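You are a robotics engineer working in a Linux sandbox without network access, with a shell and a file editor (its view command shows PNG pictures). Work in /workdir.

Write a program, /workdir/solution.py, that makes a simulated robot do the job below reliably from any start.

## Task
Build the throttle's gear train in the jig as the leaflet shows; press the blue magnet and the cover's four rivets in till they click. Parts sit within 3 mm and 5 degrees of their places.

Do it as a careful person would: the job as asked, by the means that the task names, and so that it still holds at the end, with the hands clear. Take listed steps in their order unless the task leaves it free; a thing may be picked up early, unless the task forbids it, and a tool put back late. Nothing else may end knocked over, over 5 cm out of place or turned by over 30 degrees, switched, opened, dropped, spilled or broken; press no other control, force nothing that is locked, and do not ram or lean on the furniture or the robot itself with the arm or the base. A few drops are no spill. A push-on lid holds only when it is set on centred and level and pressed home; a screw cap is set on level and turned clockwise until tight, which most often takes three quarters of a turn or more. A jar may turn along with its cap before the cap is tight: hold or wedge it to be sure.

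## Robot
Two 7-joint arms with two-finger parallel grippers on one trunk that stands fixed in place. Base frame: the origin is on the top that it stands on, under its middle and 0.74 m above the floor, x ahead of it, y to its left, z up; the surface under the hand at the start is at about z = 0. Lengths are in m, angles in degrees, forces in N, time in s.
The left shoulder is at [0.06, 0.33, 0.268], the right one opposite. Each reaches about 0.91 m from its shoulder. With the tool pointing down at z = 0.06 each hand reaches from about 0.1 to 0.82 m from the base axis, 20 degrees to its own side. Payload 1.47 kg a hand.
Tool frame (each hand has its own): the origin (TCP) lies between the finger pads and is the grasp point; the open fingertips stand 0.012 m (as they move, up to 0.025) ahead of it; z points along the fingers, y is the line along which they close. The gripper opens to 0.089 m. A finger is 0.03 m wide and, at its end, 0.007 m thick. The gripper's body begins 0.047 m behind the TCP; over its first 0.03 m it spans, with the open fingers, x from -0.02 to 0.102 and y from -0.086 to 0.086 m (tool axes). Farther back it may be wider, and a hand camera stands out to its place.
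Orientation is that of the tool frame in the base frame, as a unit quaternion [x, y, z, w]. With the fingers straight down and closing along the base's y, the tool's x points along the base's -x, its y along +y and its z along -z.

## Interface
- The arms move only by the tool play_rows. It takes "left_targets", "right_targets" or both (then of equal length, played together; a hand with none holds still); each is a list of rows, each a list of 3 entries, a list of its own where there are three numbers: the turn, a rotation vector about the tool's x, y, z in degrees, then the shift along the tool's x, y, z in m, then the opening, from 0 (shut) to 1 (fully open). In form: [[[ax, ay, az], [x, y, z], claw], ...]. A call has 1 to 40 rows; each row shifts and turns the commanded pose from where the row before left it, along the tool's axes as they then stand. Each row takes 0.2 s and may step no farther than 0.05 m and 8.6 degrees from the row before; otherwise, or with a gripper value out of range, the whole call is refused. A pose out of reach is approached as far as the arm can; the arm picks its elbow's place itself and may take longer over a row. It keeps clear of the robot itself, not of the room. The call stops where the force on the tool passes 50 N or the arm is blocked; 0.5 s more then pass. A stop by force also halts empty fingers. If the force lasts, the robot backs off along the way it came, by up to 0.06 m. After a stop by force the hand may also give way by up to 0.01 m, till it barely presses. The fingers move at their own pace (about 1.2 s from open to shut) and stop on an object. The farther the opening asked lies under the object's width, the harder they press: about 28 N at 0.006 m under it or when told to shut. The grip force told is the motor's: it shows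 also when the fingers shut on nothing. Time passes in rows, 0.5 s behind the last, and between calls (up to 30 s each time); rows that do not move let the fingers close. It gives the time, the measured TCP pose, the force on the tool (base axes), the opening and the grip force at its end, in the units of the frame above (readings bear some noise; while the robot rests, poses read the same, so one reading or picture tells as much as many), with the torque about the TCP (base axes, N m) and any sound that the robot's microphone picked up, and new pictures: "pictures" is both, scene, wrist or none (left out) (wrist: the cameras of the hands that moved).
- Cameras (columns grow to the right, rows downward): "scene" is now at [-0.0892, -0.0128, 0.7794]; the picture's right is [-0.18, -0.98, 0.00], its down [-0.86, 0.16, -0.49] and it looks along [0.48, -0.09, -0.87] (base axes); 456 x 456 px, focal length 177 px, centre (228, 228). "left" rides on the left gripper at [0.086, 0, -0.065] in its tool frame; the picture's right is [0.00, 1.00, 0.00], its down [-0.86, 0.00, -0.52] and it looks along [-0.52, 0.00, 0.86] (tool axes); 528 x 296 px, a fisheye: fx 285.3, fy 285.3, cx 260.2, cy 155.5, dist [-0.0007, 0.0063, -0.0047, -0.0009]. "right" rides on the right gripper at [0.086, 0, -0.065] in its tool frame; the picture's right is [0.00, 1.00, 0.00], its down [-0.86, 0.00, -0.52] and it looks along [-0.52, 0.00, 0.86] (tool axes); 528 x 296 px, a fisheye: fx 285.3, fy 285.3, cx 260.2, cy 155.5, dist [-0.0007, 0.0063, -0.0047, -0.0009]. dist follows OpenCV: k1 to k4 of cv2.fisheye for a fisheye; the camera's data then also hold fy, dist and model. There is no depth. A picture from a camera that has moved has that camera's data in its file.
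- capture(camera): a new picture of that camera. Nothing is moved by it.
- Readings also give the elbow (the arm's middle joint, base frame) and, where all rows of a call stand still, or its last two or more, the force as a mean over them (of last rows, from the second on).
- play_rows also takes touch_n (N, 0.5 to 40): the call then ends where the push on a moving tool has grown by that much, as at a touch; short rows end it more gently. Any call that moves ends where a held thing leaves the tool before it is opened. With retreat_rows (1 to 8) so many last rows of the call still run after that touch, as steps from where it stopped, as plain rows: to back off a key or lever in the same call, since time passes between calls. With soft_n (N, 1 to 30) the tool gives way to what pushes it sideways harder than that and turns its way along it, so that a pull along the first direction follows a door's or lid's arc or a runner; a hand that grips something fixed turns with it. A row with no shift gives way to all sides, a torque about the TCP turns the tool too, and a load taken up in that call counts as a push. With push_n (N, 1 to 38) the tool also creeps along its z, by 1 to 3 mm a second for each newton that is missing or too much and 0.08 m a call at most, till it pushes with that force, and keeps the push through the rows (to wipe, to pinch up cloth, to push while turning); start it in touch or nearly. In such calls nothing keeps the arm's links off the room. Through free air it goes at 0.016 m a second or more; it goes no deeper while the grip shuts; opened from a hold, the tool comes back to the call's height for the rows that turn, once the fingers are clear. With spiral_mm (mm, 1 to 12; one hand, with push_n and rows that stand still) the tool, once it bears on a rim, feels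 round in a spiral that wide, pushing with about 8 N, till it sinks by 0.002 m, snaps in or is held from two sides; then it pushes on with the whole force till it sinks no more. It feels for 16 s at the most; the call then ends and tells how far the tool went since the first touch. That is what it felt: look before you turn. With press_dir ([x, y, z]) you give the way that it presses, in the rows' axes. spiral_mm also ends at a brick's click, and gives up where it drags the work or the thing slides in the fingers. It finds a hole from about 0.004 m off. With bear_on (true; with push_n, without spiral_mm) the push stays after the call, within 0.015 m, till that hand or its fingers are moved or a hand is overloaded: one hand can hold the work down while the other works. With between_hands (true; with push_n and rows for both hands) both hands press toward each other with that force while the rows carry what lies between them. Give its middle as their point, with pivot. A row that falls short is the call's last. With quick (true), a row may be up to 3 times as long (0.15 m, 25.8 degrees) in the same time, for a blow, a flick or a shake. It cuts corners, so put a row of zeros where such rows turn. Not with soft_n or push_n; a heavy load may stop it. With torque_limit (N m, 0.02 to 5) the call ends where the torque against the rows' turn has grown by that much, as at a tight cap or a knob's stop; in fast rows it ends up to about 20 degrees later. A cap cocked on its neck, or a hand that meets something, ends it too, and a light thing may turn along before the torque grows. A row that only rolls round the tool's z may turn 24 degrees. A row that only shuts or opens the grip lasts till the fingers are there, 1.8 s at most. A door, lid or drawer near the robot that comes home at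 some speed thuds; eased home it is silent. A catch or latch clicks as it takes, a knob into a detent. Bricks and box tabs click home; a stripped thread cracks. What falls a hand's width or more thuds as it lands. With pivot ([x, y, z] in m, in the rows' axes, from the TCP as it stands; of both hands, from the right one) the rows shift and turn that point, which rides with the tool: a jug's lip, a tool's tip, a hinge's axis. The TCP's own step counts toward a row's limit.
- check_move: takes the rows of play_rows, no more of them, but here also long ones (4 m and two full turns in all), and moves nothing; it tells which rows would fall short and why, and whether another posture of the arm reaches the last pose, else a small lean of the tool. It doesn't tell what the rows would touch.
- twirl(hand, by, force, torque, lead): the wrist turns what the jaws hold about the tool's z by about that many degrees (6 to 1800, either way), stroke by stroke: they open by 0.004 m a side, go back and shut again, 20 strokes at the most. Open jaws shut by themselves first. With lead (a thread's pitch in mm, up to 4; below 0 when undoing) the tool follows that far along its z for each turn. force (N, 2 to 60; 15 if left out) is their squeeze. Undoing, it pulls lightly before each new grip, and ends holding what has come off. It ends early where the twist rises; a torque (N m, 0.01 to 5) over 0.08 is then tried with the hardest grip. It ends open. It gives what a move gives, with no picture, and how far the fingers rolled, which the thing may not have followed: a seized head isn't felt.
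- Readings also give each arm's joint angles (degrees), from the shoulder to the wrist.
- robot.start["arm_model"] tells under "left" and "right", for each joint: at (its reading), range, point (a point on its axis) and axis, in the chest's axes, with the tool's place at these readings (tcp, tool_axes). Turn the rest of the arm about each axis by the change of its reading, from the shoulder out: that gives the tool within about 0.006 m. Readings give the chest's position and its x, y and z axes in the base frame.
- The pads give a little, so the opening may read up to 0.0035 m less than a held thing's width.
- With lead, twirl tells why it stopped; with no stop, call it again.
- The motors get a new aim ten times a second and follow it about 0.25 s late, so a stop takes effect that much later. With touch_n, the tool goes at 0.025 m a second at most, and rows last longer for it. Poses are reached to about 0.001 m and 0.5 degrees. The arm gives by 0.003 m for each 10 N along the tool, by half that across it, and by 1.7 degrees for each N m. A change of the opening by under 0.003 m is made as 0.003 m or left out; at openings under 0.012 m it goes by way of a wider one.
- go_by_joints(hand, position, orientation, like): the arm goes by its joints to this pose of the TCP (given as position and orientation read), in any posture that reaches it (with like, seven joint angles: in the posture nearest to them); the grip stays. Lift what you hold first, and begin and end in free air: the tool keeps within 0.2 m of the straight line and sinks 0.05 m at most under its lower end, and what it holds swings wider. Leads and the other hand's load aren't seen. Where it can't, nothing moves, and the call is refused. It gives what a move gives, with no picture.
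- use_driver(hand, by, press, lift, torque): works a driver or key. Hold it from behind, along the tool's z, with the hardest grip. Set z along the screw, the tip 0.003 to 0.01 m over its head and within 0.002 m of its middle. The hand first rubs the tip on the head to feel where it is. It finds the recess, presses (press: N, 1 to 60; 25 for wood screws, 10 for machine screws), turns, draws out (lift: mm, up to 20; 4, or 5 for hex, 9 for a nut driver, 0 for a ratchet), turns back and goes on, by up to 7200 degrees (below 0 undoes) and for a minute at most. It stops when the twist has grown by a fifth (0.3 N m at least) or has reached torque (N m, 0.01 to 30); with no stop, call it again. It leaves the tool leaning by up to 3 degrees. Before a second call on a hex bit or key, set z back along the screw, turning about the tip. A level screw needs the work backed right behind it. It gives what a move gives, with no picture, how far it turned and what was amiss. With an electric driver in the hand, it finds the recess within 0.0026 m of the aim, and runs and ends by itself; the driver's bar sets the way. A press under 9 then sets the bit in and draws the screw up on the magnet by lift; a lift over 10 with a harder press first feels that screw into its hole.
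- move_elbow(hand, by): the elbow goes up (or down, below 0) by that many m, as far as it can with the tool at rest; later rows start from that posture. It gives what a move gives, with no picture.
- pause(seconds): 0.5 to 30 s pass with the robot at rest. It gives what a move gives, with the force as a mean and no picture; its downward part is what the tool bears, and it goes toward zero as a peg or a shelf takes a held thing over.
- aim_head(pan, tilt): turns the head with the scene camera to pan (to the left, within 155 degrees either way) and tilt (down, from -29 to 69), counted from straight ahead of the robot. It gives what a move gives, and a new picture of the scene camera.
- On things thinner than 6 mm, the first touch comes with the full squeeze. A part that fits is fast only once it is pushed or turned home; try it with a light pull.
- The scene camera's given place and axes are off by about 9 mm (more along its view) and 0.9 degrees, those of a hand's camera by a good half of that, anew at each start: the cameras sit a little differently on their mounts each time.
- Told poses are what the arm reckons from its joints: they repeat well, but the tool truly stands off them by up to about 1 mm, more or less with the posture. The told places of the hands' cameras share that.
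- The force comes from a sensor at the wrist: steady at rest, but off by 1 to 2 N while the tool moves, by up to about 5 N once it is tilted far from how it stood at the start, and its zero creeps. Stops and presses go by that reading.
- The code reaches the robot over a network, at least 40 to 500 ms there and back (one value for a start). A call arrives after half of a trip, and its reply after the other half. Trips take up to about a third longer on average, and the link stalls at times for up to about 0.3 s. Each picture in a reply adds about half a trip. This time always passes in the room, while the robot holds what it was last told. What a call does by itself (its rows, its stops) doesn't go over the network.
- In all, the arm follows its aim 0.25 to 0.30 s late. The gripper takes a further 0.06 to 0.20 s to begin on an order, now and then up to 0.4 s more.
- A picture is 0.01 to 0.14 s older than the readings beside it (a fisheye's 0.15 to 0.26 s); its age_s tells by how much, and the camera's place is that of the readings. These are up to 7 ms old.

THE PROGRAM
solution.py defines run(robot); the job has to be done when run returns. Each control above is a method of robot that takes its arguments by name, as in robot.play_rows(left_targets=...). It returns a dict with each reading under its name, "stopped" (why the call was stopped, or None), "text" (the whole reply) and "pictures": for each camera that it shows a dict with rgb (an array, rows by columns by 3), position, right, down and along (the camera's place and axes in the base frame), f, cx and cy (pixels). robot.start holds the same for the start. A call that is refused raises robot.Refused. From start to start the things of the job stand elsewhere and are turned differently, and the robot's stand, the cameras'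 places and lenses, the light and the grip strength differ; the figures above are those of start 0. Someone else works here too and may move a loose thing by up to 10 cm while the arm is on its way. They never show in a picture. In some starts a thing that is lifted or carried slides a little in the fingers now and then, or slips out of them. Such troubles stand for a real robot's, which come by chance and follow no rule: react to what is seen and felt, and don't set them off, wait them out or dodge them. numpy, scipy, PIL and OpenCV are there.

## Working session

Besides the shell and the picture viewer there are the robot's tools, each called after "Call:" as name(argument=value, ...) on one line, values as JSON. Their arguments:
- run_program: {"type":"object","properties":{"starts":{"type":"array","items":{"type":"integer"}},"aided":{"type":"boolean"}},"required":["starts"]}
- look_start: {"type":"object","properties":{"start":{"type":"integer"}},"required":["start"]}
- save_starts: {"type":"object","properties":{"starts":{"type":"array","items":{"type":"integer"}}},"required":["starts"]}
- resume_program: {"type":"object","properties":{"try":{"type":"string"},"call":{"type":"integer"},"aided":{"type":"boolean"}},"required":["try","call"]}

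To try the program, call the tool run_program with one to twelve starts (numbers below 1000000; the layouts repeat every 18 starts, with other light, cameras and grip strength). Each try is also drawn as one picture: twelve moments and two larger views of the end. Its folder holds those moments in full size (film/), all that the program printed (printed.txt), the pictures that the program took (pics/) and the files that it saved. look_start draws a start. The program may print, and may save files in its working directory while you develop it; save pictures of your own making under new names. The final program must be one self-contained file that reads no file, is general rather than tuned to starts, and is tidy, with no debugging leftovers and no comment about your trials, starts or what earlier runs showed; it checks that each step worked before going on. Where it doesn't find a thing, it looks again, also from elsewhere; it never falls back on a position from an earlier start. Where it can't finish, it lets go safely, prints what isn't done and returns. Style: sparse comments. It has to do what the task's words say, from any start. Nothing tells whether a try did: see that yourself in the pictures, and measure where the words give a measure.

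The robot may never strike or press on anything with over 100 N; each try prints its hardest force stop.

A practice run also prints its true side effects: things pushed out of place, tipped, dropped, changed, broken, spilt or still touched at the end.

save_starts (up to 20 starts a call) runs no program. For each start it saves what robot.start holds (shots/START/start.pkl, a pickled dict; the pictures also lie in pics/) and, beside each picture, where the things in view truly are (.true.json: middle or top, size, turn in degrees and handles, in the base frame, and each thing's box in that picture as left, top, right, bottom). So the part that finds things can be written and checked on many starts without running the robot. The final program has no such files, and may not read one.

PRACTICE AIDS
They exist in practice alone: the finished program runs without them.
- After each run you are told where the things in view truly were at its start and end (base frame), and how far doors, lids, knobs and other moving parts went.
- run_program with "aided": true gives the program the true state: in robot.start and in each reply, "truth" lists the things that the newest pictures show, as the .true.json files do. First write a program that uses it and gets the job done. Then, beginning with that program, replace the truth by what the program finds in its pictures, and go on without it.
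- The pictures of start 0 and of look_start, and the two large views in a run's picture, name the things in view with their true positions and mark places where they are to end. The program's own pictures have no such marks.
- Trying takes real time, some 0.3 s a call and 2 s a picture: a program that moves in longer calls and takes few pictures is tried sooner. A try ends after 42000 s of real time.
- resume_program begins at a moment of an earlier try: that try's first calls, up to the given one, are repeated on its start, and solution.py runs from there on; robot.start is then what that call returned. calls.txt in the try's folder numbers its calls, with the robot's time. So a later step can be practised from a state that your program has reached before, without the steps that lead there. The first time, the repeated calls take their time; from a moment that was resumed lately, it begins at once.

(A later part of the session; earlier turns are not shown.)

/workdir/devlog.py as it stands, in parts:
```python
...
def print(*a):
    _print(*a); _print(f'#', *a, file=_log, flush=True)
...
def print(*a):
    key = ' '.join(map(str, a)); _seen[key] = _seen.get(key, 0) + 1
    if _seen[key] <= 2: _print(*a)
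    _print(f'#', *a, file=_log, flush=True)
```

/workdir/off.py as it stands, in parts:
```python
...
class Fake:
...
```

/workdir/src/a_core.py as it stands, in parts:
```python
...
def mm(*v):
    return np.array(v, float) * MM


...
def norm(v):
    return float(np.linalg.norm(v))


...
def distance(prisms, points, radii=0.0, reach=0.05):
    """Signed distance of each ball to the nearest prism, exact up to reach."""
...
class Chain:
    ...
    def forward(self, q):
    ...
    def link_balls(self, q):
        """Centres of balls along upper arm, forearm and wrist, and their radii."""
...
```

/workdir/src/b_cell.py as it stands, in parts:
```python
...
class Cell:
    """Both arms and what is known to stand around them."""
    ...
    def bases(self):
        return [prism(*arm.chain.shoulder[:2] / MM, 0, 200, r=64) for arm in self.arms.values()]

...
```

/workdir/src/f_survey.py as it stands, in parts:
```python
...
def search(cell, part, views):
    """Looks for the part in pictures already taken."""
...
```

```bash
cd /workdir && cat devlog.py devtruth.py devstate.py devresume.py off.py ed.py sm.py lg.sh; ls runs | tail -30
```

```text
import pickle, sys, time
_log = open('log.txt', 'w')
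_call = Arm.call
_N = [0]; _T0 = time.time()
_print = print
def print(*a):
    _print(*a); _print(f'#', *a, file=_log, flush=True)
def note(*a):
    _print(f'#', *a, file=_log, flush=True)
def _r(v, n=1): return np.round(np.array(v, float), n).tolist()
def _logged(self, control, **kw):
    t0 = time.process_time()
    try: rep = _call(self, control, **kw)
    except Exception as e:
        _print('REFUSED', control, e, kw.get('like'), file=_log, flush=True); raise
    _N[0] += 1
    who = sys._getframe(1); names = []
    while who and len(names) < 4:
        if who.f_code.co_name not in ('play', '_look', '_logged'): names.append(who.f_code.co_name)
        who = who.f_back
    opts = {k: (_r(v, 2) if k == 'press_dir' else v) for k, v in kw.items() if k not in ('hand', 'position', 'orientation', 'camera', 'like') and not k.endswith('targets')}
    rows = kw.get(self.hand + '_targets')
    extra = [l for l in rep['text'].split('\n') if not l.startswith(('stops so far', 't:', 'left_', 'right_', 'chest', 'head pan', 'pictures', 'left joints', 'right joints'))]
    _print(_N[0], f"t{self.readings['t']} c{t0:.0f} r{time.time()-_T0:.0f}", self.hand[0], '<'.join(names), len(rows) if rows else '', opts or '', 'p', _r(self.pose.p*1e3), 'F', _r(self.force), 'w', round(self.width*1e3, 1), 'g', rep.get(self.hand+'_grip_force'), ('J' + str(np.round(self.joints).astype(int))) if control == 'go_by_joints' else '', ' | '.join(extra).replace('the force on the tool changed by as much as was asked; the commanded pose now lies on the row\'s line, as far along as the tool got', 'TOUCH'), file=_log, flush=True)
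    if control == 'go_by_joints' and np.abs(self.joints - kw['like']).max() > 8: note('OTHER POSTURE', np.round(kw['like']), np.round(self.joints))
    return rep
Arm.call = _logged
_look0 = Arm.look
def _look(self):
    view = _look0(self)
    f = sys._getframe(1)
    while f.f_code.co_name in ('look', 'look_at'): f = f.f_back
    who = f.f_code.co_name
    view.name = f'v_{_N[0]:03d}_{who}'
    pickle.dump(dict(rgb=view.rgb, focal=view.focal, centre=view.centre, dist=view.dist, told=(view.told.p, view.told.R), tool=(view.tool.p, view.tool.R), width=view.width, mount=view.mount.copy(), hand=self.hand, truth=self.readings.get('truth')), open(view.name + '.pkl', 'wb'))
    return view
Arm.look = _look
_seen = {}
def print(*a):
    key = ' '.join(map(str, a)); _seen[key] = _seen.get(key, 0) + 1
    if _seen[key] <= 2: _print(*a)
    _print(f'#', *a, file=_log, flush=True)
TRUE_NAMES = {'drive motor': 'motor', 'idler axle': 'axle', 'coil spring': 'spring', 'throttle gear': 'gear', 'idler gear': 'idler', 'gear cover': 'cover', 'magnet rotor': 'magnet', 'push rivet': 'rivet'}
def true_pose(t):
    c = np.array(t['centre']); n = TRUE_NAMES.get(t['name'])
    if n is None: return flat(c[0], c[1], t['yaw'] + 90)
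    if n == 'cover': return flat(c[0], c[1], t['yaw'] + 90, c[2] - 0.0345) @ flat(0, -0.0253)
    h = PROFILES[n][-1][1] * MM
    return Pose(c, turn(UP, t['yaw']) @ turn([0, 1, 0], t['tilt'])) @ Pose([0, 0, -h / 2])
CELL = [None]
_cinit = Cell.__init__
def _cell_init(self, robot): _cinit(self, robot); CELL[0] = self
Cell.__init__ = _cell_init
_TR = {}
def versus(cell, part, pose):
    c = pose @ (part.middle if part.profile else mm(0, 25.3, 34.5))
    T = [t for t in cell.readings.get('truth') or [] if TRUE_NAMES.get(t['name']) == part.name]
    if not T: return f'at {np.round(c / MM, 1)} tilt {angle(pose.axis, UP):.0f}'
    t = min(T, key=lambda t: norm(np.array(t['centre']) - c))
    return f"err {np.round((c - t['centre']) / MM, 1)} tilt {angle(pose.axis, UP):.0f}/{t['tilt']} yaw {heading(pose.axis if abs(pose.axis[2]) < 0.99 else pose.R[:, 0]):.0f}/{t['yaw']}"
def truth_in_jig(cell, name):
    return [(np.round(cell.jig.inv() @ np.array(t['centre']) / MM, 1).tolist(), t['tilt'], t['yaw']) for t in cell.readings.get('truth') or [] if TRUE_NAMES.get(t['name']) == name]
def _enc(o):
    if isinstance(o, Pose): return ('Pose', o.p, o.R)
    if isinstance(o, (list, tuple)): return type(o)(_enc(v) for v in o)
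    if isinstance(o, dict): return {k: _enc(v) for k, v in o.items()}
    return o
def _dec(o):
    if isinstance(o, tuple) and len(o) == 3 and isinstance(o[0], str) and o[0] == 'Pose': return Pose(o[1], o[2])
    if isinstance(o, (list, tuple)): return type(o)(_dec(v) for v in o)
    if isinstance(o, dict): return {k: _dec(v) for k, v in o.items()}
    return o
_KEYS = ('pose', 'grasp', 'fitted', 'failures', 'racked', 'last_seen', 'dropped', 'clicked', 'hand', 'seat', 'width', 'down', 'sought', 'decoys')
def save_state(cell, label):
    d = dict(jig=cell.jig, fixtures=cell.fixtures, arms={h: dict(mount=a.mount, jig=a.jig, aim=a.aim, opening=a.opening, parking=a.parking, held=cell.parts.index(a.held) if a.held else None) for h, a in cell.arms.items()},
             parts=[(p.name, {k: getattr(p, k) for k in _KEYS if hasattr(p, k)}) for p in cell.parts], n=_N[0])
    pickle.dump(_enc(d), open(f's_{_N[0]:03d}.pkl', 'wb')); note('STATE', _N[0], label)
def load_state(robot, path):
    d = _dec(pickle.load(open(path, 'rb'))); cell = Cell(robot); cell.jig, cell.fixtures = d['jig'], d['fixtures']; _N[0] = d['n']
    for name, attrs in d['parts']:
        p = Cover() if name == 'cover' else Part(name); p.__dict__.update(attrs); cell.parts.append(p)
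    for h, a in d['arms'].items():
        cell.arms[h].__dict__.update(a); cell.arms[h].held = None if a['held'] is None else cell.parts[a['held']]
    return cell
def slid(cell, arm):
    """truth against the believed grasp, in tool axes"""
    part = arm.held; pose = arm.pose @ part.grasp
    c = pose @ (part.middle if part.profile else mm(0, 25.3, 34.5))
    T = [t for t in cell.readings.get('truth') or [] if TRUE_NAMES.get(t['name']) == part.name]
    if not T: return None
    t = min(T, key=lambda t: norm(np.array(t['centre']) - c))
    return f"{np.round(arm.pose.R.T @ (t['centre'] - c) / MM, 1)} tilt {t['tilt']}/{angle(pose.axis, UP):.0f}"
def run(robot):
    cell = load_state(robot, '/workdir/runs/' + RESUME)
    done = [p.name for p in cell.parts if p.fitted]
    for name in ORDER[len(done):]:
        fit_part(cell, name)
    for arm in cell.arms.values():
        cell.park(arm)
# offline helpers: load the program's code and saved views
import pickle, glob, sys, numpy as np, cv2
exec(compile(''.join(open(f).read() + '\n' for f in sorted(glob.glob('/workdir/src/*.py'))), 'prog', 'exec'))
np.set_printoptions(precision=2, suppress=True, linewidth=160)
class Fake:
    class Refused(Exception): pass
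    def __init__(s, n): s.start = pickle.load(open(f'/workdir/shots/{n % 18}/start.pkl', 'rb'))
def set_joints(arm, q):
    arm.readings[f'{arm.hand}_joint angles'] = list(q); p = arm.chain.pose(np.array(q, float))
    arm.readings[f'{arm.hand}_position'] = p.p; arm.readings[f'{arm.hand}_orientation'] = Rot.from_matrix(p.R).as_quat(); arm.aim = p
def load(f, mount=None):
    d = pickle.load(open(f, 'rb'))
    if 'told' in d:
        R = d['told'][1]
        pic = dict(rgb=d['rgb'], f=d['focal'][0], fy=d['focal'][1], cx=d['centre'][0], cy=d['centre'][1], dist=d['dist'], position=d['told'][0], right=R[:, 0], down=R[:, 1], along=R[:, 2])
        v = View(pic, d['mount'] if mount is None else mount, Pose(*d['tool']), d['width']); v.truth = d.get('truth'); v.hand = d['hand']
    else:
        v = View(d, np.zeros(6) if mount is None else mount); v.tool = v.told @ CAMERA.inv(); v.width = FULL_OPEN
    v.name = f.split('/')[-1][:-4]
    return v
def zoom(view, centre, half, sc, curves=(), gamma=1.0, pix=(), label=None, rgb=None):
    u, v = view.project(np.array(centre))
    M = np.array([[-1/sc, 0, u+half], [0, -1/sc, v+half]]); n = int(2*half*sc)
    im = cv2.warpAffine(view.rgb if rgb is None else rgb, M, (n, n), flags=cv2.INTER_CUBIC | cv2.WARP_INVERSE_MAP)
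    im = (255*(im/255.)**gamma).astype(np.uint8)[..., ::-1].copy()
    for uvs, col in [(view.project(P), (0, 255, 0)) for P in curves] + [(p, (255, 0, 255)) for p in pix]:
        for a in np.stack([(u+half-uvs[:, 0])*sc, (v+half-uvs[:, 1])*sc], -1): cv2.circle(im, (int(a[0]*16), int(a[1]*16)), 13, col, -1, cv2.LINE_AA, 4)
    if label: cv2.putText(im, label, (3, 14), 0, 0.45, (0, 255, 255), 1)
    return im
def grid(ims, cols, out='/workdir/v/m.png'):
    H = max(i.shape[0] for i in ims); W = max(i.shape[1] for i in ims)
    ims = [np.pad(i, ((0, H-i.shape[0]), (0, W-i.shape[1]), (0, 0))) for i in ims]
    while len(ims) % cols: ims.append(ims[0]*0)
    cv2.imwrite(out, np.vstack([np.hstack(ims[i:i+cols]) for i in range(0, len(ims), cols)]))
exec(open('/workdir/devtruth.py').read())
def dataset(run, pat='*'):
    cal = pickle.load(open(f'/workdir/runs/{run}/cal.pkl', 'rb'))
    views = []
    for f in sorted(glob.glob(f'/workdir/runs/{run}/v_{pat}.pkl')):
        v = load(f); v.mount = cal['mount'][v.hand]; views.append(v)
    return cal, views
RUNS = [f'011_start{n}' for n in (108, 112, 118, 119, 121, 122)]
def make(n): return Cover() if n == 'cover' else Part(n)
def true_cell(run, cal, truth=None):
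    cell = Cell(Fake(int(run.split('start')[1]))); cell.jig = Pose(*cal['jig']['right'])
    cell.fixtures = dict(jig=placed(cell.jig, JIG), racks=placed(cell.jig, HOLDER + RACK), sign=placed(cell.jig, SIGN_FRAME))
    for t in truth or cal['truth']:
        if t['name'] in TRUE_NAMES:
            p = make(TRUE_NAMES[t['name']]); p.pose = true_pose(t); p.c = np.array(t['centre']); p.t = t; cell.parts.append(p)
        else: cell.fixtures['leaflet'] = placed(true_pose(t), LEAFLET); cell.leaflet = true_pose(t)
    return cell
_N = [0]
exec(open('/workdir/devstate.py').read())
def state(run, n): 
    d = glob.glob(f'/workdir/runs/{run}*')[-1]
    return load_state(Fake(int(d.split('start')[1])), f'{d}/s_{n:03d}.pkl')
def vw(run, n): return load(glob.glob(f'/workdir/runs/{run}*/v_{n:03d}_*.pkl')[-1])
def note(*a): print(*a)
def sub(f, a, b):
    f='/workdir/src/'+f if '/' not in f else f
    s=open(f).read(); assert s.count(a)==1, (f, a, s.count(a)); open(f,'w').write(s.replace(a,b))
def between(f, a, b, new):
    """replace from marker a up to (not including) marker b"""
    f='/workdir/src/'+f if '/' not in f else f
    s=open(f).read(); assert s.count(a)==1, (f, a, s.count(a)); i=s.index(a); j=s.index(b, i+1) if b else len(s)
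    open(f,'w').write(s[:i]+new+s[j:])
# sm.py run : the notable lines of a run's logs
import sys, glob, re
for d in sorted(glob.glob(f'/workdir/runs/{sys.argv[1]}*'), key=lambda d:int(d.split('start')[1])):
    print('==', d.split('/')[-1]); n=''; last=None; rep=0
    for l in open(d+'/log.txt'):
        l=l.rstrip(); show=False
        if not l.startswith('#'):
            if l.startswith('REFUSED'): continue
            n=l.split()[0]
            if 'thud' in l or 'passed 50' in l or 'blocked' in l: l=l[:60]+' ... '+l[l.find(' g '):][:150]; show=True
        else:
            w=l.split()[1]
            nums=lambda s:[float(x) for x in re.findall(r'-?\d+\.?\d*', s)]
            if w=='racked': show='-v' in sys.argv or 'err' not in l or max(map(abs,nums(l.split('err')[1])[:2]))>2.5
            elif w in ('held','in','gripped'):
                t=l.split('TRUE')[1]; v=nums(t)
                show=len(v)<5 or max(map(abs,v[:3]))>2.2 or abs(v[3]-v[4])>3.5 or (w!='in' and max(map(abs,nums(l.split('[')[1].split(']')[0])))>2.2)
            elif w in ('inspect','hover'):
                if 'err' in l:
                    v=nums(l.split('err')[1]); show=max(map(abs,v[:3]))>2.5 or abs(v[3]-v[4])>5 or float(l.split()[3])<0.6
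                else: show=True
            elif w=='seated' or w=='pressed': show='-v' in sys.argv
            elif w=='press': show='-v' in sys.argv
            elif w in ('STATE','jig','down','spiral','plan'): show='-v' in sys.argv
            else: show=True
        if show:
            if l==last: rep+=1; continue
            if rep: print(f'     (x{rep+1})'); rep=0
            print(n, l[:170]); last=l
    print('   end', n)
#!/bin/bash
# lg.sh run [n] : log without the joint moves
f=$(ls -d runs/$1* | tail -1); grep -v " look<\| swing_to<" $f/log.txt | grep -v "line<settle" | sed "s/stopped in row \([0-9]*\) ([a-z]* hand): the force on the tool changed.*/TOUCH \1/; s/; the commanded pose.*//" | cut -c1-${W:-260} | tail -${2:-80}
018_start6
019_start6
020_start6
021_start6
022_start0
022_start1
022_start2
022_start3
022_start4
022_start5
023_start10
023_start11
023_start12
023_start13
023_start14
023_start15
023_start16
023_start17
023_start18
023_start7
023_start8
023_start9
024_start0
024_start11
024_start14
024_start16
024_start7
024_start8
025_start0
026_start6
```

```bash
cd /workdir && python3 sm.py 024 | cut -c1-200 | head -230
```

```text
== 024_start0
175 # inspect idler 0.67 err [-2.8  1.3 -0.5] tilt 0/42 yaw 11/157.0
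181 # hover idler 0.87 0.62 [4.92 1.15 0.  ] err [ 2.2  2.5 -0.5] tilt 0/42 yaw 11/157.0
183 # idler: the fingers met something
190 # hover idler 0.63 0.41 [-5.35 -0.22 -0.  ] err [-5.9  1.8  0.6] tilt 42/42 yaw -6/156.0
196 # gripped v_196_see_gripped idler 0.36 0.12 [ 6.1  0.  -5.4] TRUE [ 3.5  0.2 -2.1] tilt 41/42
200 # held v_200_insert idler 0.43 0.29 [-0.6  0.   4.7] 5.5 TRUE [ 4.5  0.4 -1.7] tilt 0/0
205 # in TRUE [ 4.   0.7 -2.5] tilt 1/1
245 # rivet: the arm did not get there
269 # held v_269_insert rivet 0.98 0.7 [-8.1  0.  10. ] 0.3 TRUE [-0.4  0.2  0.1] tilt 0/0
274 # in TRUE [ -7.   -0.2 -11.8] tilt 13/0
275 275 t502.9 c56 r469 r grip<let_go<insert<fit_part 1  p [275. ...  g 0.0  heard: thud | stops so far: 1, the hardest at 70 N
284 # rivet: the rivet is not standing in its place
303 # held v_303_insert rivet 1.0 0.81 [ 2.9 -0.  -1.9] 0.0 TRUE [-0.   0.3  0.3] tilt 1/0
307 # in TRUE [-2.6 -0.6  2. ] tilt 1/1
338 # held v_338_insert rivet 0.96 0.69 [-6.9  0.   9.5] 0.0 TRUE [ 1.1  0.7 -0.1] tilt 0/0
345 # in TRUE [  3.2  -0.5 -10.5] tilt 7/3
355 # rivet: the rivet is not standing in its place
377 # aslant [-22.  39.   0.]
421 # held v_421_insert rivet 0.49 0.72 [-11.8   0.    9. ] 0.7 TRUE [-0.6  0.2 -0.8] tilt 1/0
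458 # held v_458_insert rivet 0.69 0.72 [-2.4 -0.   3.6] 1.0 TRUE [0.2 0.3 0.5] tilt 0/0
   end 477
== 024_start7
43 # survey: no place to look from
131 # gripped v_131_see_gripped gear 0.93 0.94 [-2.3 -0.   1.3] TRUE [ 1.  -0.  -0.5] tilt 0/0
134 # held v_134_insert gear 0.94 0.91 [ 0.5 -0.   0.8] 0.0 TRUE [ 3.4  0.5 -2.2] tilt 0/0
138 # in TRUE [ 3.2  0.  -2. ] tilt 0/1
192 # gripped v_192_see_gripped idler 0.58 0.24 [-5.4  0.  -0. ] TRUE [-1.5  0.2 -0.5] tilt 0/0
210 # hover cover 0.78 0.96 [-29.56  -4.32   0.  ] err [24.5 -3.7 -0.5] tilt 0/0 yaw 10/-86.0
212 # cover: the fingers met something
250 # held v_250_insert rivet 0.46 0.71 [-14.5   0.   13.2] 0.9 TRUE [-0.4 -0.1 -0.1] tilt 0/0
274 # relay rivet 90 right (14, 7) 8.9 (array([0.2 , 0.15, 0.01]), np.float64(5.4))
306 # held v_306_insert rivet 0.53 0.71 [-8.7  0.   6.8] 1.2 TRUE [-0.2 -0.1 -0.4] tilt 1/0
340 # relay rivet 90 left (14, 4) 5.7 (array([0.2 , 0.15, 0.01]), np.float64(6.4))
372 # relay rivet 90 left (14, 4) 5.0 (array([0.2 , 0.15, 0.01]), np.float64(6.3))
     (x7)
576 # held v_576_lay rivet 0.94 0.69 [0.2 0.  0.4] 0.0 TRUE [ 2.3  0.3 -1.3] tilt 90/90
   end 580
== 024_start8
33 # survey: no place to look from
111 # held v_111_insert spring 0.9 0.79 [ 0.  -0.   0.2] 0.0 TRUE [ 2.5 -0.1 -0.4] tilt 0/0
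115 # in TRUE [ 2.5 -0.4 -0.5] tilt 0/0
130 # gripped v_130_see_gripped gear 0.9 0.9 [-4.9 -0.   2.8] TRUE [ 2.5 -0.2 -1.5] tilt 0/0
132 # gear: the gear was not gripped as meant
139 # hover gear 0.93 1.0 [-1.98  0.64  0.  ] err [-3.8  2.  -0. ] tilt 0/0 yaw 0/138.0
143 # gripped v_143_see_gripped gear 0.73 0.96 [-18.1  -0.   18.2] TRUE [ 3.  -0.1 -3.1] tilt 0/0
145 # gear: the gear was not gripped as meant
145 # gear: no place to look from
   end 145
== 024_start11
138 # gear: a pose is out of reach
     (x2)
158 # hover gear 0.91 1.0 [-6.29  1.34  0.  ] err [-4.6  2.2  0. ] tilt 0/0 yaw 5/-149.0
162 # gear: a pose is out of reach
172 # gear: a move was refused: it found no way there; nothing moved
182 # gripped v_182_see_gripped gear 0.85 0.99 [-13.9   0.   14. ] TRUE [ 1.7  0.5 -1.7] tilt 0/0
184 # gear: the gear was not gripped as meant
184 # gear: no place to look from
   end 184
== 024_start14
109 # gripped v_109_see_gripped spring 0.89 0.82 [ 0.7 -0.  -0. ] TRUE [ 2.5  0.1 -0. ] tilt 0/0
113 # held v_113_insert spring 0.91 0.82 [ 0.  -0.   0.9] 0.0 TRUE [ 3.6 -0.5 -0.1] tilt 0/0
231 # relay rivet 90 right (14, 6) 5.8 (array([0.5 , 0.05, 0.01]), np.float64(5.1))
256 # relay rivet 90 left (14, 4) 5.3 (array([0.23, 0.12, 0.01]), np.float64(5.3))
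265 # rivet: the rivet is not between the fingers
279 # relay rivet 90 right (14, 8) 8.3 (array([0.23, 0.12, 0.01]), np.float64(5.0))
287 # gripped v_287_see_gripped rivet 0.97 0.75 [-2.3  0.   1.4] TRUE [-0.2  0.   0.2] tilt 90/90
307 # relay rivet 90 right (14, 7) 7.3 (array([0.23, 0.03, 0.01]), np.float64(5.1))
314 # gripped v_314_see_gripped rivet 0.86 0.65 [-2.9 -0.   0.2] TRUE [ 1.3 -0.5  0.9] tilt 111/110
314 # aslant [45.  0.  0.]
319 # held v_319_lay rivet 0.95 0.69 [ 0.2 -0.   2. ] 0.0 TRUE [ 4.3 -0.1  0. ] tilt 91/90
333 # relay rivet 90 right (14, 2) 6.1 (array([0.23, 0.03, 0.01]), np.float64(5.0))
343 # held v_343_lay rivet 0.95 0.7 [-11.   -0.   10.6] 0.0 TRUE [-1.8  0.2 -0.4] tilt 90/90
357 # relay rivet 90 left (14, 4) 5.3 (array([0.23, 0.03, 0.01]), np.float64(5.0))
364 # hover rivet 0.95 1.0 [-1.91  0.52  0.  ] err [-2.9  0.6 -0. ] tilt 90/90 yaw 0/90.0
368 # gripped v_368_see_gripped rivet 0.93 0.61 [-1.4  0.   0.8] TRUE [ 2.5 -0.4 -1.5] tilt 90/90
389 # relay rivet 90 left (14, 4) 5.3 (array([0.23, 0.03, 0.01]), np.float64(5.0))
     (x2)
428 # hover rivet 0.94 1.0 [-2.53  0.14 -0.  ] err [-4.   0.3 -0. ] tilt 90/90 yaw 0/90.0
432 # gripped v_432_see_gripped rivet 0.93 0.59 [ 0.6  0.  -0.4] TRUE [ 3.5 -0.8 -2. ] tilt 90/90
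435 # held v_435_lay rivet 0.94 0.62 [0.1 0.  0.2] 0.0 TRUE [ 3.1 -0.1 -1.9] tilt 90/90
   end 439
== 024_start16
64 # held v_064_insert motor 0.28 0.88 [-2.3 -0.   8.8] 0.0 TRUE [ 1.5  0.2 -0.5] tilt 0/0
79 # gripped v_079_see_gripped axle 0.77 0.08 [-2.3  0.  -0. ] TRUE [ 0.1 -0.2  0. ] tilt 1/0
83 # held v_083_insert axle 0.13 0.01 [ 0.  -0.   6.6] 0.0 TRUE [-0.1 -0.6 -0.1] tilt 0/0
117 # in TRUE [ 1.2  0.2 -2.7] tilt 0/0
128 # hover gear 0.67 1.0 [-15.12  33.86   0.  ] err [  6.  -13.3   0. ] tilt 0/0 yaw -1/-41.0
132 # gripped v_132_see_gripped gear 0.75 0.54 [-14.1  -0.    0. ] TRUE [-13.7  -0.6   0. ] tilt 0/0
134 # gear: the gear was not gripped as meant
206 # aslant [-39. -22.   0.]
212 # held v_212_insert idler 0.66 0.08 [ 2.3  0.  -1.3] 0.0 TRUE [0.3 0.1 1. ] tilt 0/0
262 # held v_262_insert rivet 0.53 0.69 [-8.1 -0.   6.1] 0.9 TRUE [-1.6  0.3 -0.3] tilt 0/0
301 # held v_301_insert rivet 0.65 0.71 [-3.1  0.   4.6] 1.2 TRUE [-0.  -0.   0.4] tilt 0/0
341 # held v_341_insert rivet 0.7 0.72 [-9.  -0.   8.4] 0.8 TRUE [ 0.5 -0.9  0. ] tilt 0/0
344 # in TRUE [ 8.1 -0.3 -9. ] tilt 1/0
345 345 t669.9 c62 r574 r grip<let_go<insert<fit_part 1  p [276. ...  g 0.0  heard: thud
353 # rivet: the rivet is not standing in its place
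370 # held v_370_insert rivet 0.95 0.67 [-7.6  0.   8.4] 0.6 TRUE [-0.9 -0.4  0.1] tilt 1/0
376 # in TRUE [ 7.2 -0.1 -8.9] tilt 2/0
377 377 t724.2 c66 r625 r grip<let_go<insert<fit_part 1  p [284. ...  g 0.1  heard: thud
386 # rivet: the rivet is not standing in its place
405 # gripped v_405_see_gripped rivet 0.96 0.6 [ 1.6  0.  -1. ] TRUE [ 1.  -0.3 -0.5] tilt 81/76
410 # held v_410_insert rivet 0.99 0.81 [ 3.7  0.  -1.2] 0.0 TRUE [ 1.3  0.3 -1.3] tilt 5/0
413 # in TRUE [-2.5  0.3  0.4] tilt 4/0
445 # held v_445_insert rivet 0.64 0.75 [-9.5  0.  11.2] 0.8 TRUE [0.2 0.4 1.6] tilt 1/0
   end 469
```

```bash
cd /workdir && cat t17.py | head -50; cat > t18.py <<'E'
from off import *
import re
cell=Cell(Fake(6))
print(cell.arms['left'].chain.limits)
coarse = mm((0, 0, 0, 35), (0, 35, -60, 45), (0, -35, -60, 45), (0, 0, -120, 58), (90, 0, -78, 28),(0, 0, -190, 45))
def gap(a, ra, b, rb): return (np.linalg.norm(a[:, :, None] - b[:, None], axis=-1) - ra[:, None] - rb).min((1, 2))
def terms(arm,q):
    links, radii = arm.chain.link_balls(q)
    p,R,_,_=arm.chain.forward(q)
    hand = p[:, None] + coarse[:, :3] @ R.transpose(0, 2, 1)
    mine, my_radii = np.concatenate([links, hand], 1), np.r_[radii, coarse[:, 3]]
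    own = np.concatenate([np.broadcast_to(arm.chain.shoulder, (len(p), 1, 3)), links[:, :5]], 1)
    return np.stack([gap(mine[:, 12:], my_radii[12:], own, np.r_[0.095, radii[:5]]), gap(hand, coarse[:, 3], links[:, 6:11], radii[6:11]), distance(cell.bases(), links[:, 8:], radii[8:]).min(1),distance(cell.bases(), hand, coarse[:,3]).min(1)],1)*1e3
print(terms(cell.arms['right'],np.array([[46,-33,45,172,-95,61,-28.]])))
Q={'l':set(),'r':set()}
for f in glob.glob('runs/02[2-4]*/log.txt'):
    for l in open(f):
        m=re.search(r'J\[([^\]]*)\]',l)
        if m and l[0]!='#' and l[0]!='R': Q[l.split()[4]].add(tuple(map(float,m.group(1).split())))
for h,arm in zip('lr',cell.arms.values()):
    q=np.array(sorted(Q[h])); T=terms(arm,q)
    print(h,len(q))
    for c in range(4):
        o=np.argsort(T[:,c])[:6]
        for k in o: print('  ',c,q[k],T[k])
    print(np.percentile(q[:,3],[50,75,90,95,99]))
E
python3 t18.py
```

```text
from off import *
import re
out=pickle.load(open('runs/026_start6/oracle.pkl','rb'))
print(out[0][7])
cell=Cell(Fake(6)); balls=hand_balls(0.02)
for hand,name,az,z,yaw,pitch,text,_ in out:
    arm=cell.arms[hand]
    if not re.search(r'short: row 3 ',text): continue
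    why=re.search(r'row 3: (.*?);',text).group(1); short=float(re.search(r'short by ([\d.]+) m',text).group(1))
    c={'own': arm.chain.shoulder, 'mast': np.zeros(3), 'other': cell.other(arm).chain.shoulder}[name]*[1,1,0]
    d=turn(UP,az)[:,0]; pose=Pose(c+d*(0.04+short)+UP*z, tool_axes(az+yaw,pitch))
    P=pose@balls[:,:3]; r=np.linalg.norm((P-c)[:,:2],axis=1)-balls[:,3]; k=r.argmin()
    dm=distance(MAST,P,balls[:,3],0.2).min()
    print(hand[0],name,int(az),z,yaw,pitch,why[-22:],f'tcp r {40+short*1e3:.0f} nearest r {r[k]*1e3:.0f} z {P[k,2]*1e3:.0f} ball z {balls[k,2]*1e3:.0f}', f'mast {dm*1e3:.0f}' if name=='mast' else '', re.search(r'and ([\d.]+) deg',text).group(1))
[[-175.  175.]
 [-116.  118.]
 [-175.  175.]
 [  -3.  181.]
 [-175.  175.]
 [ -95.  178.]
 [-175.  175.]]
[[ 2.97 86.35 50.   50.  ]]
l 987
   0 [ -6. -55.  43. 162.  13.  90. 132.] [-16.19  77.64  50.    31.84]
   0 [  19.  -20.    0.  162. -160.  -45.   54.] [-2.2  23.5  50.    2.27]
   0 [  19.  -19.   -1.  161. -160.  -45.   55.] [ 2.25 23.5  50.    7.15]
   0 [-21. -88. -25. 155. -28. 110.  88.] [ 2.46 64.92 50.   50.  ]
   0 [-42. -90.   0. 157.   3.  98. -12.] [ 5.64 73.17 50.   50.  ]
   0 [  1. -38.  45. 171.  13.  68. 144.] [ 6.15 85.49 50.   11.94]
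   1 [  19.  -20.    0.  162. -160.  -45.   54.] [-2.2  23.5  50.    2.27]
   1 [  19.  -19.   -1.  161. -160.  -45.   55.] [ 2.25 23.5  50.    7.15]
   1 [ 42.  18.   3. 156.  17. -40.  -3.] [110.58  29.45  50.    50.  ]
   1 [ 13.  22.  45. 163. -31. -35. -17.] [67.34 35.15 50.   50.  ]
   1 [  6.   5.  46. 159. -64. -32.  21.] [74.   38.45 50.   50.  ]
   1 [  9.  14.  46. 162. -45. -32.  -2.] [65.61 38.45 50.   50.  ]
   2 [ 66.  -7.  26. 173.  45. -19. -14.] [ 9.1  51.67 49.39 50.  ]
   2 [ 64.  -7.  28. 173.  44. -18. -14.] [ 9.57 52.61 49.77 50.  ]
   2 [ 59.  -7.  33. 173.  43. -18. -12.] [10.04 52.61 49.94 50.  ]
   2 [  57.  -17.   -1.  163.  -15.   30. -111.] [76.17 83.24 50.   50.  ]
   2 [ 57. -17.   3. 166. -84.  -1.  84.] [34.18 66.79 50.   50.  ]
   2 [ 57.  14.   1. 109.   0.  57.  45.] [224.07  86.91  50.    50.  ]
   3 [  19.  -20.    0.  162. -160.  -45.   54.] [-2.2  23.5  50.    2.27]
   3 [  19.  -19.   -1.  161. -160.  -45.   55.] [ 2.25 23.5  50.    7.15]
   3 [  1. -38.  45. 171.  13.  68. 144.] [ 6.15 85.49 50.   11.94]
   3 [  0. -37.  45. 171.  13.  67. 144.] [ 8.96 85.69 50.   13.21]
   3 [  7. -34.   1. 172.   0.  71.  -1.] [33.42 84.81 50.   14.31]
   3 [  4. -36.   0. 173.   1.  70.   2.] [28.23 85.05 50.   17.3 ]
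[139. 156. 166. 170. 173.]
r 964
   0 [  4. -78.  32. 148.  17. 110. 107.] [ 5.9  64.75 50.   50.  ]
   0 [  5. -78.  32. 148.  17. 110. 107.] [ 5.9  64.75 50.   50.  ]
   0 [  4. -78.  33. 148.  17. 110. 107.] [ 5.9  64.75 50.   50.  ]
   0 [  72.  -26.    1.  174.  -40.   22. -101.] [ 6.39 80.09 50.   50.  ]
   0 [ 47. -18.  46. 171. -98.  73. -19.] [ 8.38 84.03 50.   50.  ]
   0 [ 40. -44.  47. 171. -57.  29. 118.] [14.32 82.79 50.   50.  ]
   1 [  -2.   -3.    0.  140. -112.  -44.   63.] [138.17  24.66  50.    50.  ]
   1 [  -1.   -3.    0.  140. -112.  -44.   63.] [138.17  24.66  50.    50.  ]
   1 [ -2.  20.   0. 154. -73. -43.  10.] [97.47 25.85 50.   50.  ]
   1 [ -2.  -7.   0. 138. -99. -28.  55.] [164.06  42.63  50.    50.  ]
   1 [ 46.  44.   2.  77.   1. 119.   2.] [221.4  57.3  50.   50. ]
   1 [ 40.  55.   0.  51.   8. 119.  11.] [215.58  57.3   50.    50.  ]
   2 [  43.    9.   48.  168. -104.   95.   -8.] [24.72 74.67 49.36 50.  ]
   2 [ 58. -21.  -1. 136.   0.  65. -33.] [196.6   85.81  50.    50.  ]
   2 [ 58.  15.   2. 126.  -1.  39. -73.] [215.66  85.42  50.    50.  ]
   2 [ 58.  17.  -2. 105.   1.  58. 134.] [224.22  86.73  50.    50.  ]
   2 [ 58.  17.  -1. 105.   0.  58.  45.] [224.22  86.63  50.    50.  ]
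   2 [ 58.  53.   1.  60.   8.  63. -65.] [224.22  86.14  50.    50.  ]
   3 [36. 56. 45. 85. 12. 49. 82.] [224.22  86.71  50.    13.84]
   3 [ 58. -21.  -1. 136.   0.  65. -33.] [196.6   85.81  50.    50.  ]
   3 [ 58.  15.   2. 126.  -1.  39. -73.] [215.66  85.42  50.    50.  ]
   3 [ 58.  17.  -2. 105.   1.  58. 134.] [224.22  86.73  50.    50.  ]
   3 [ 58.  17.  -1. 105.   0.  58.  45.] [224.22  86.63  50.    50.  ]
   3 [ 58.  53.   1.  60.   8.  63. -65.] [224.22  86.14  50.    50.  ]
[132. 144. 157. 164. 170.]
```

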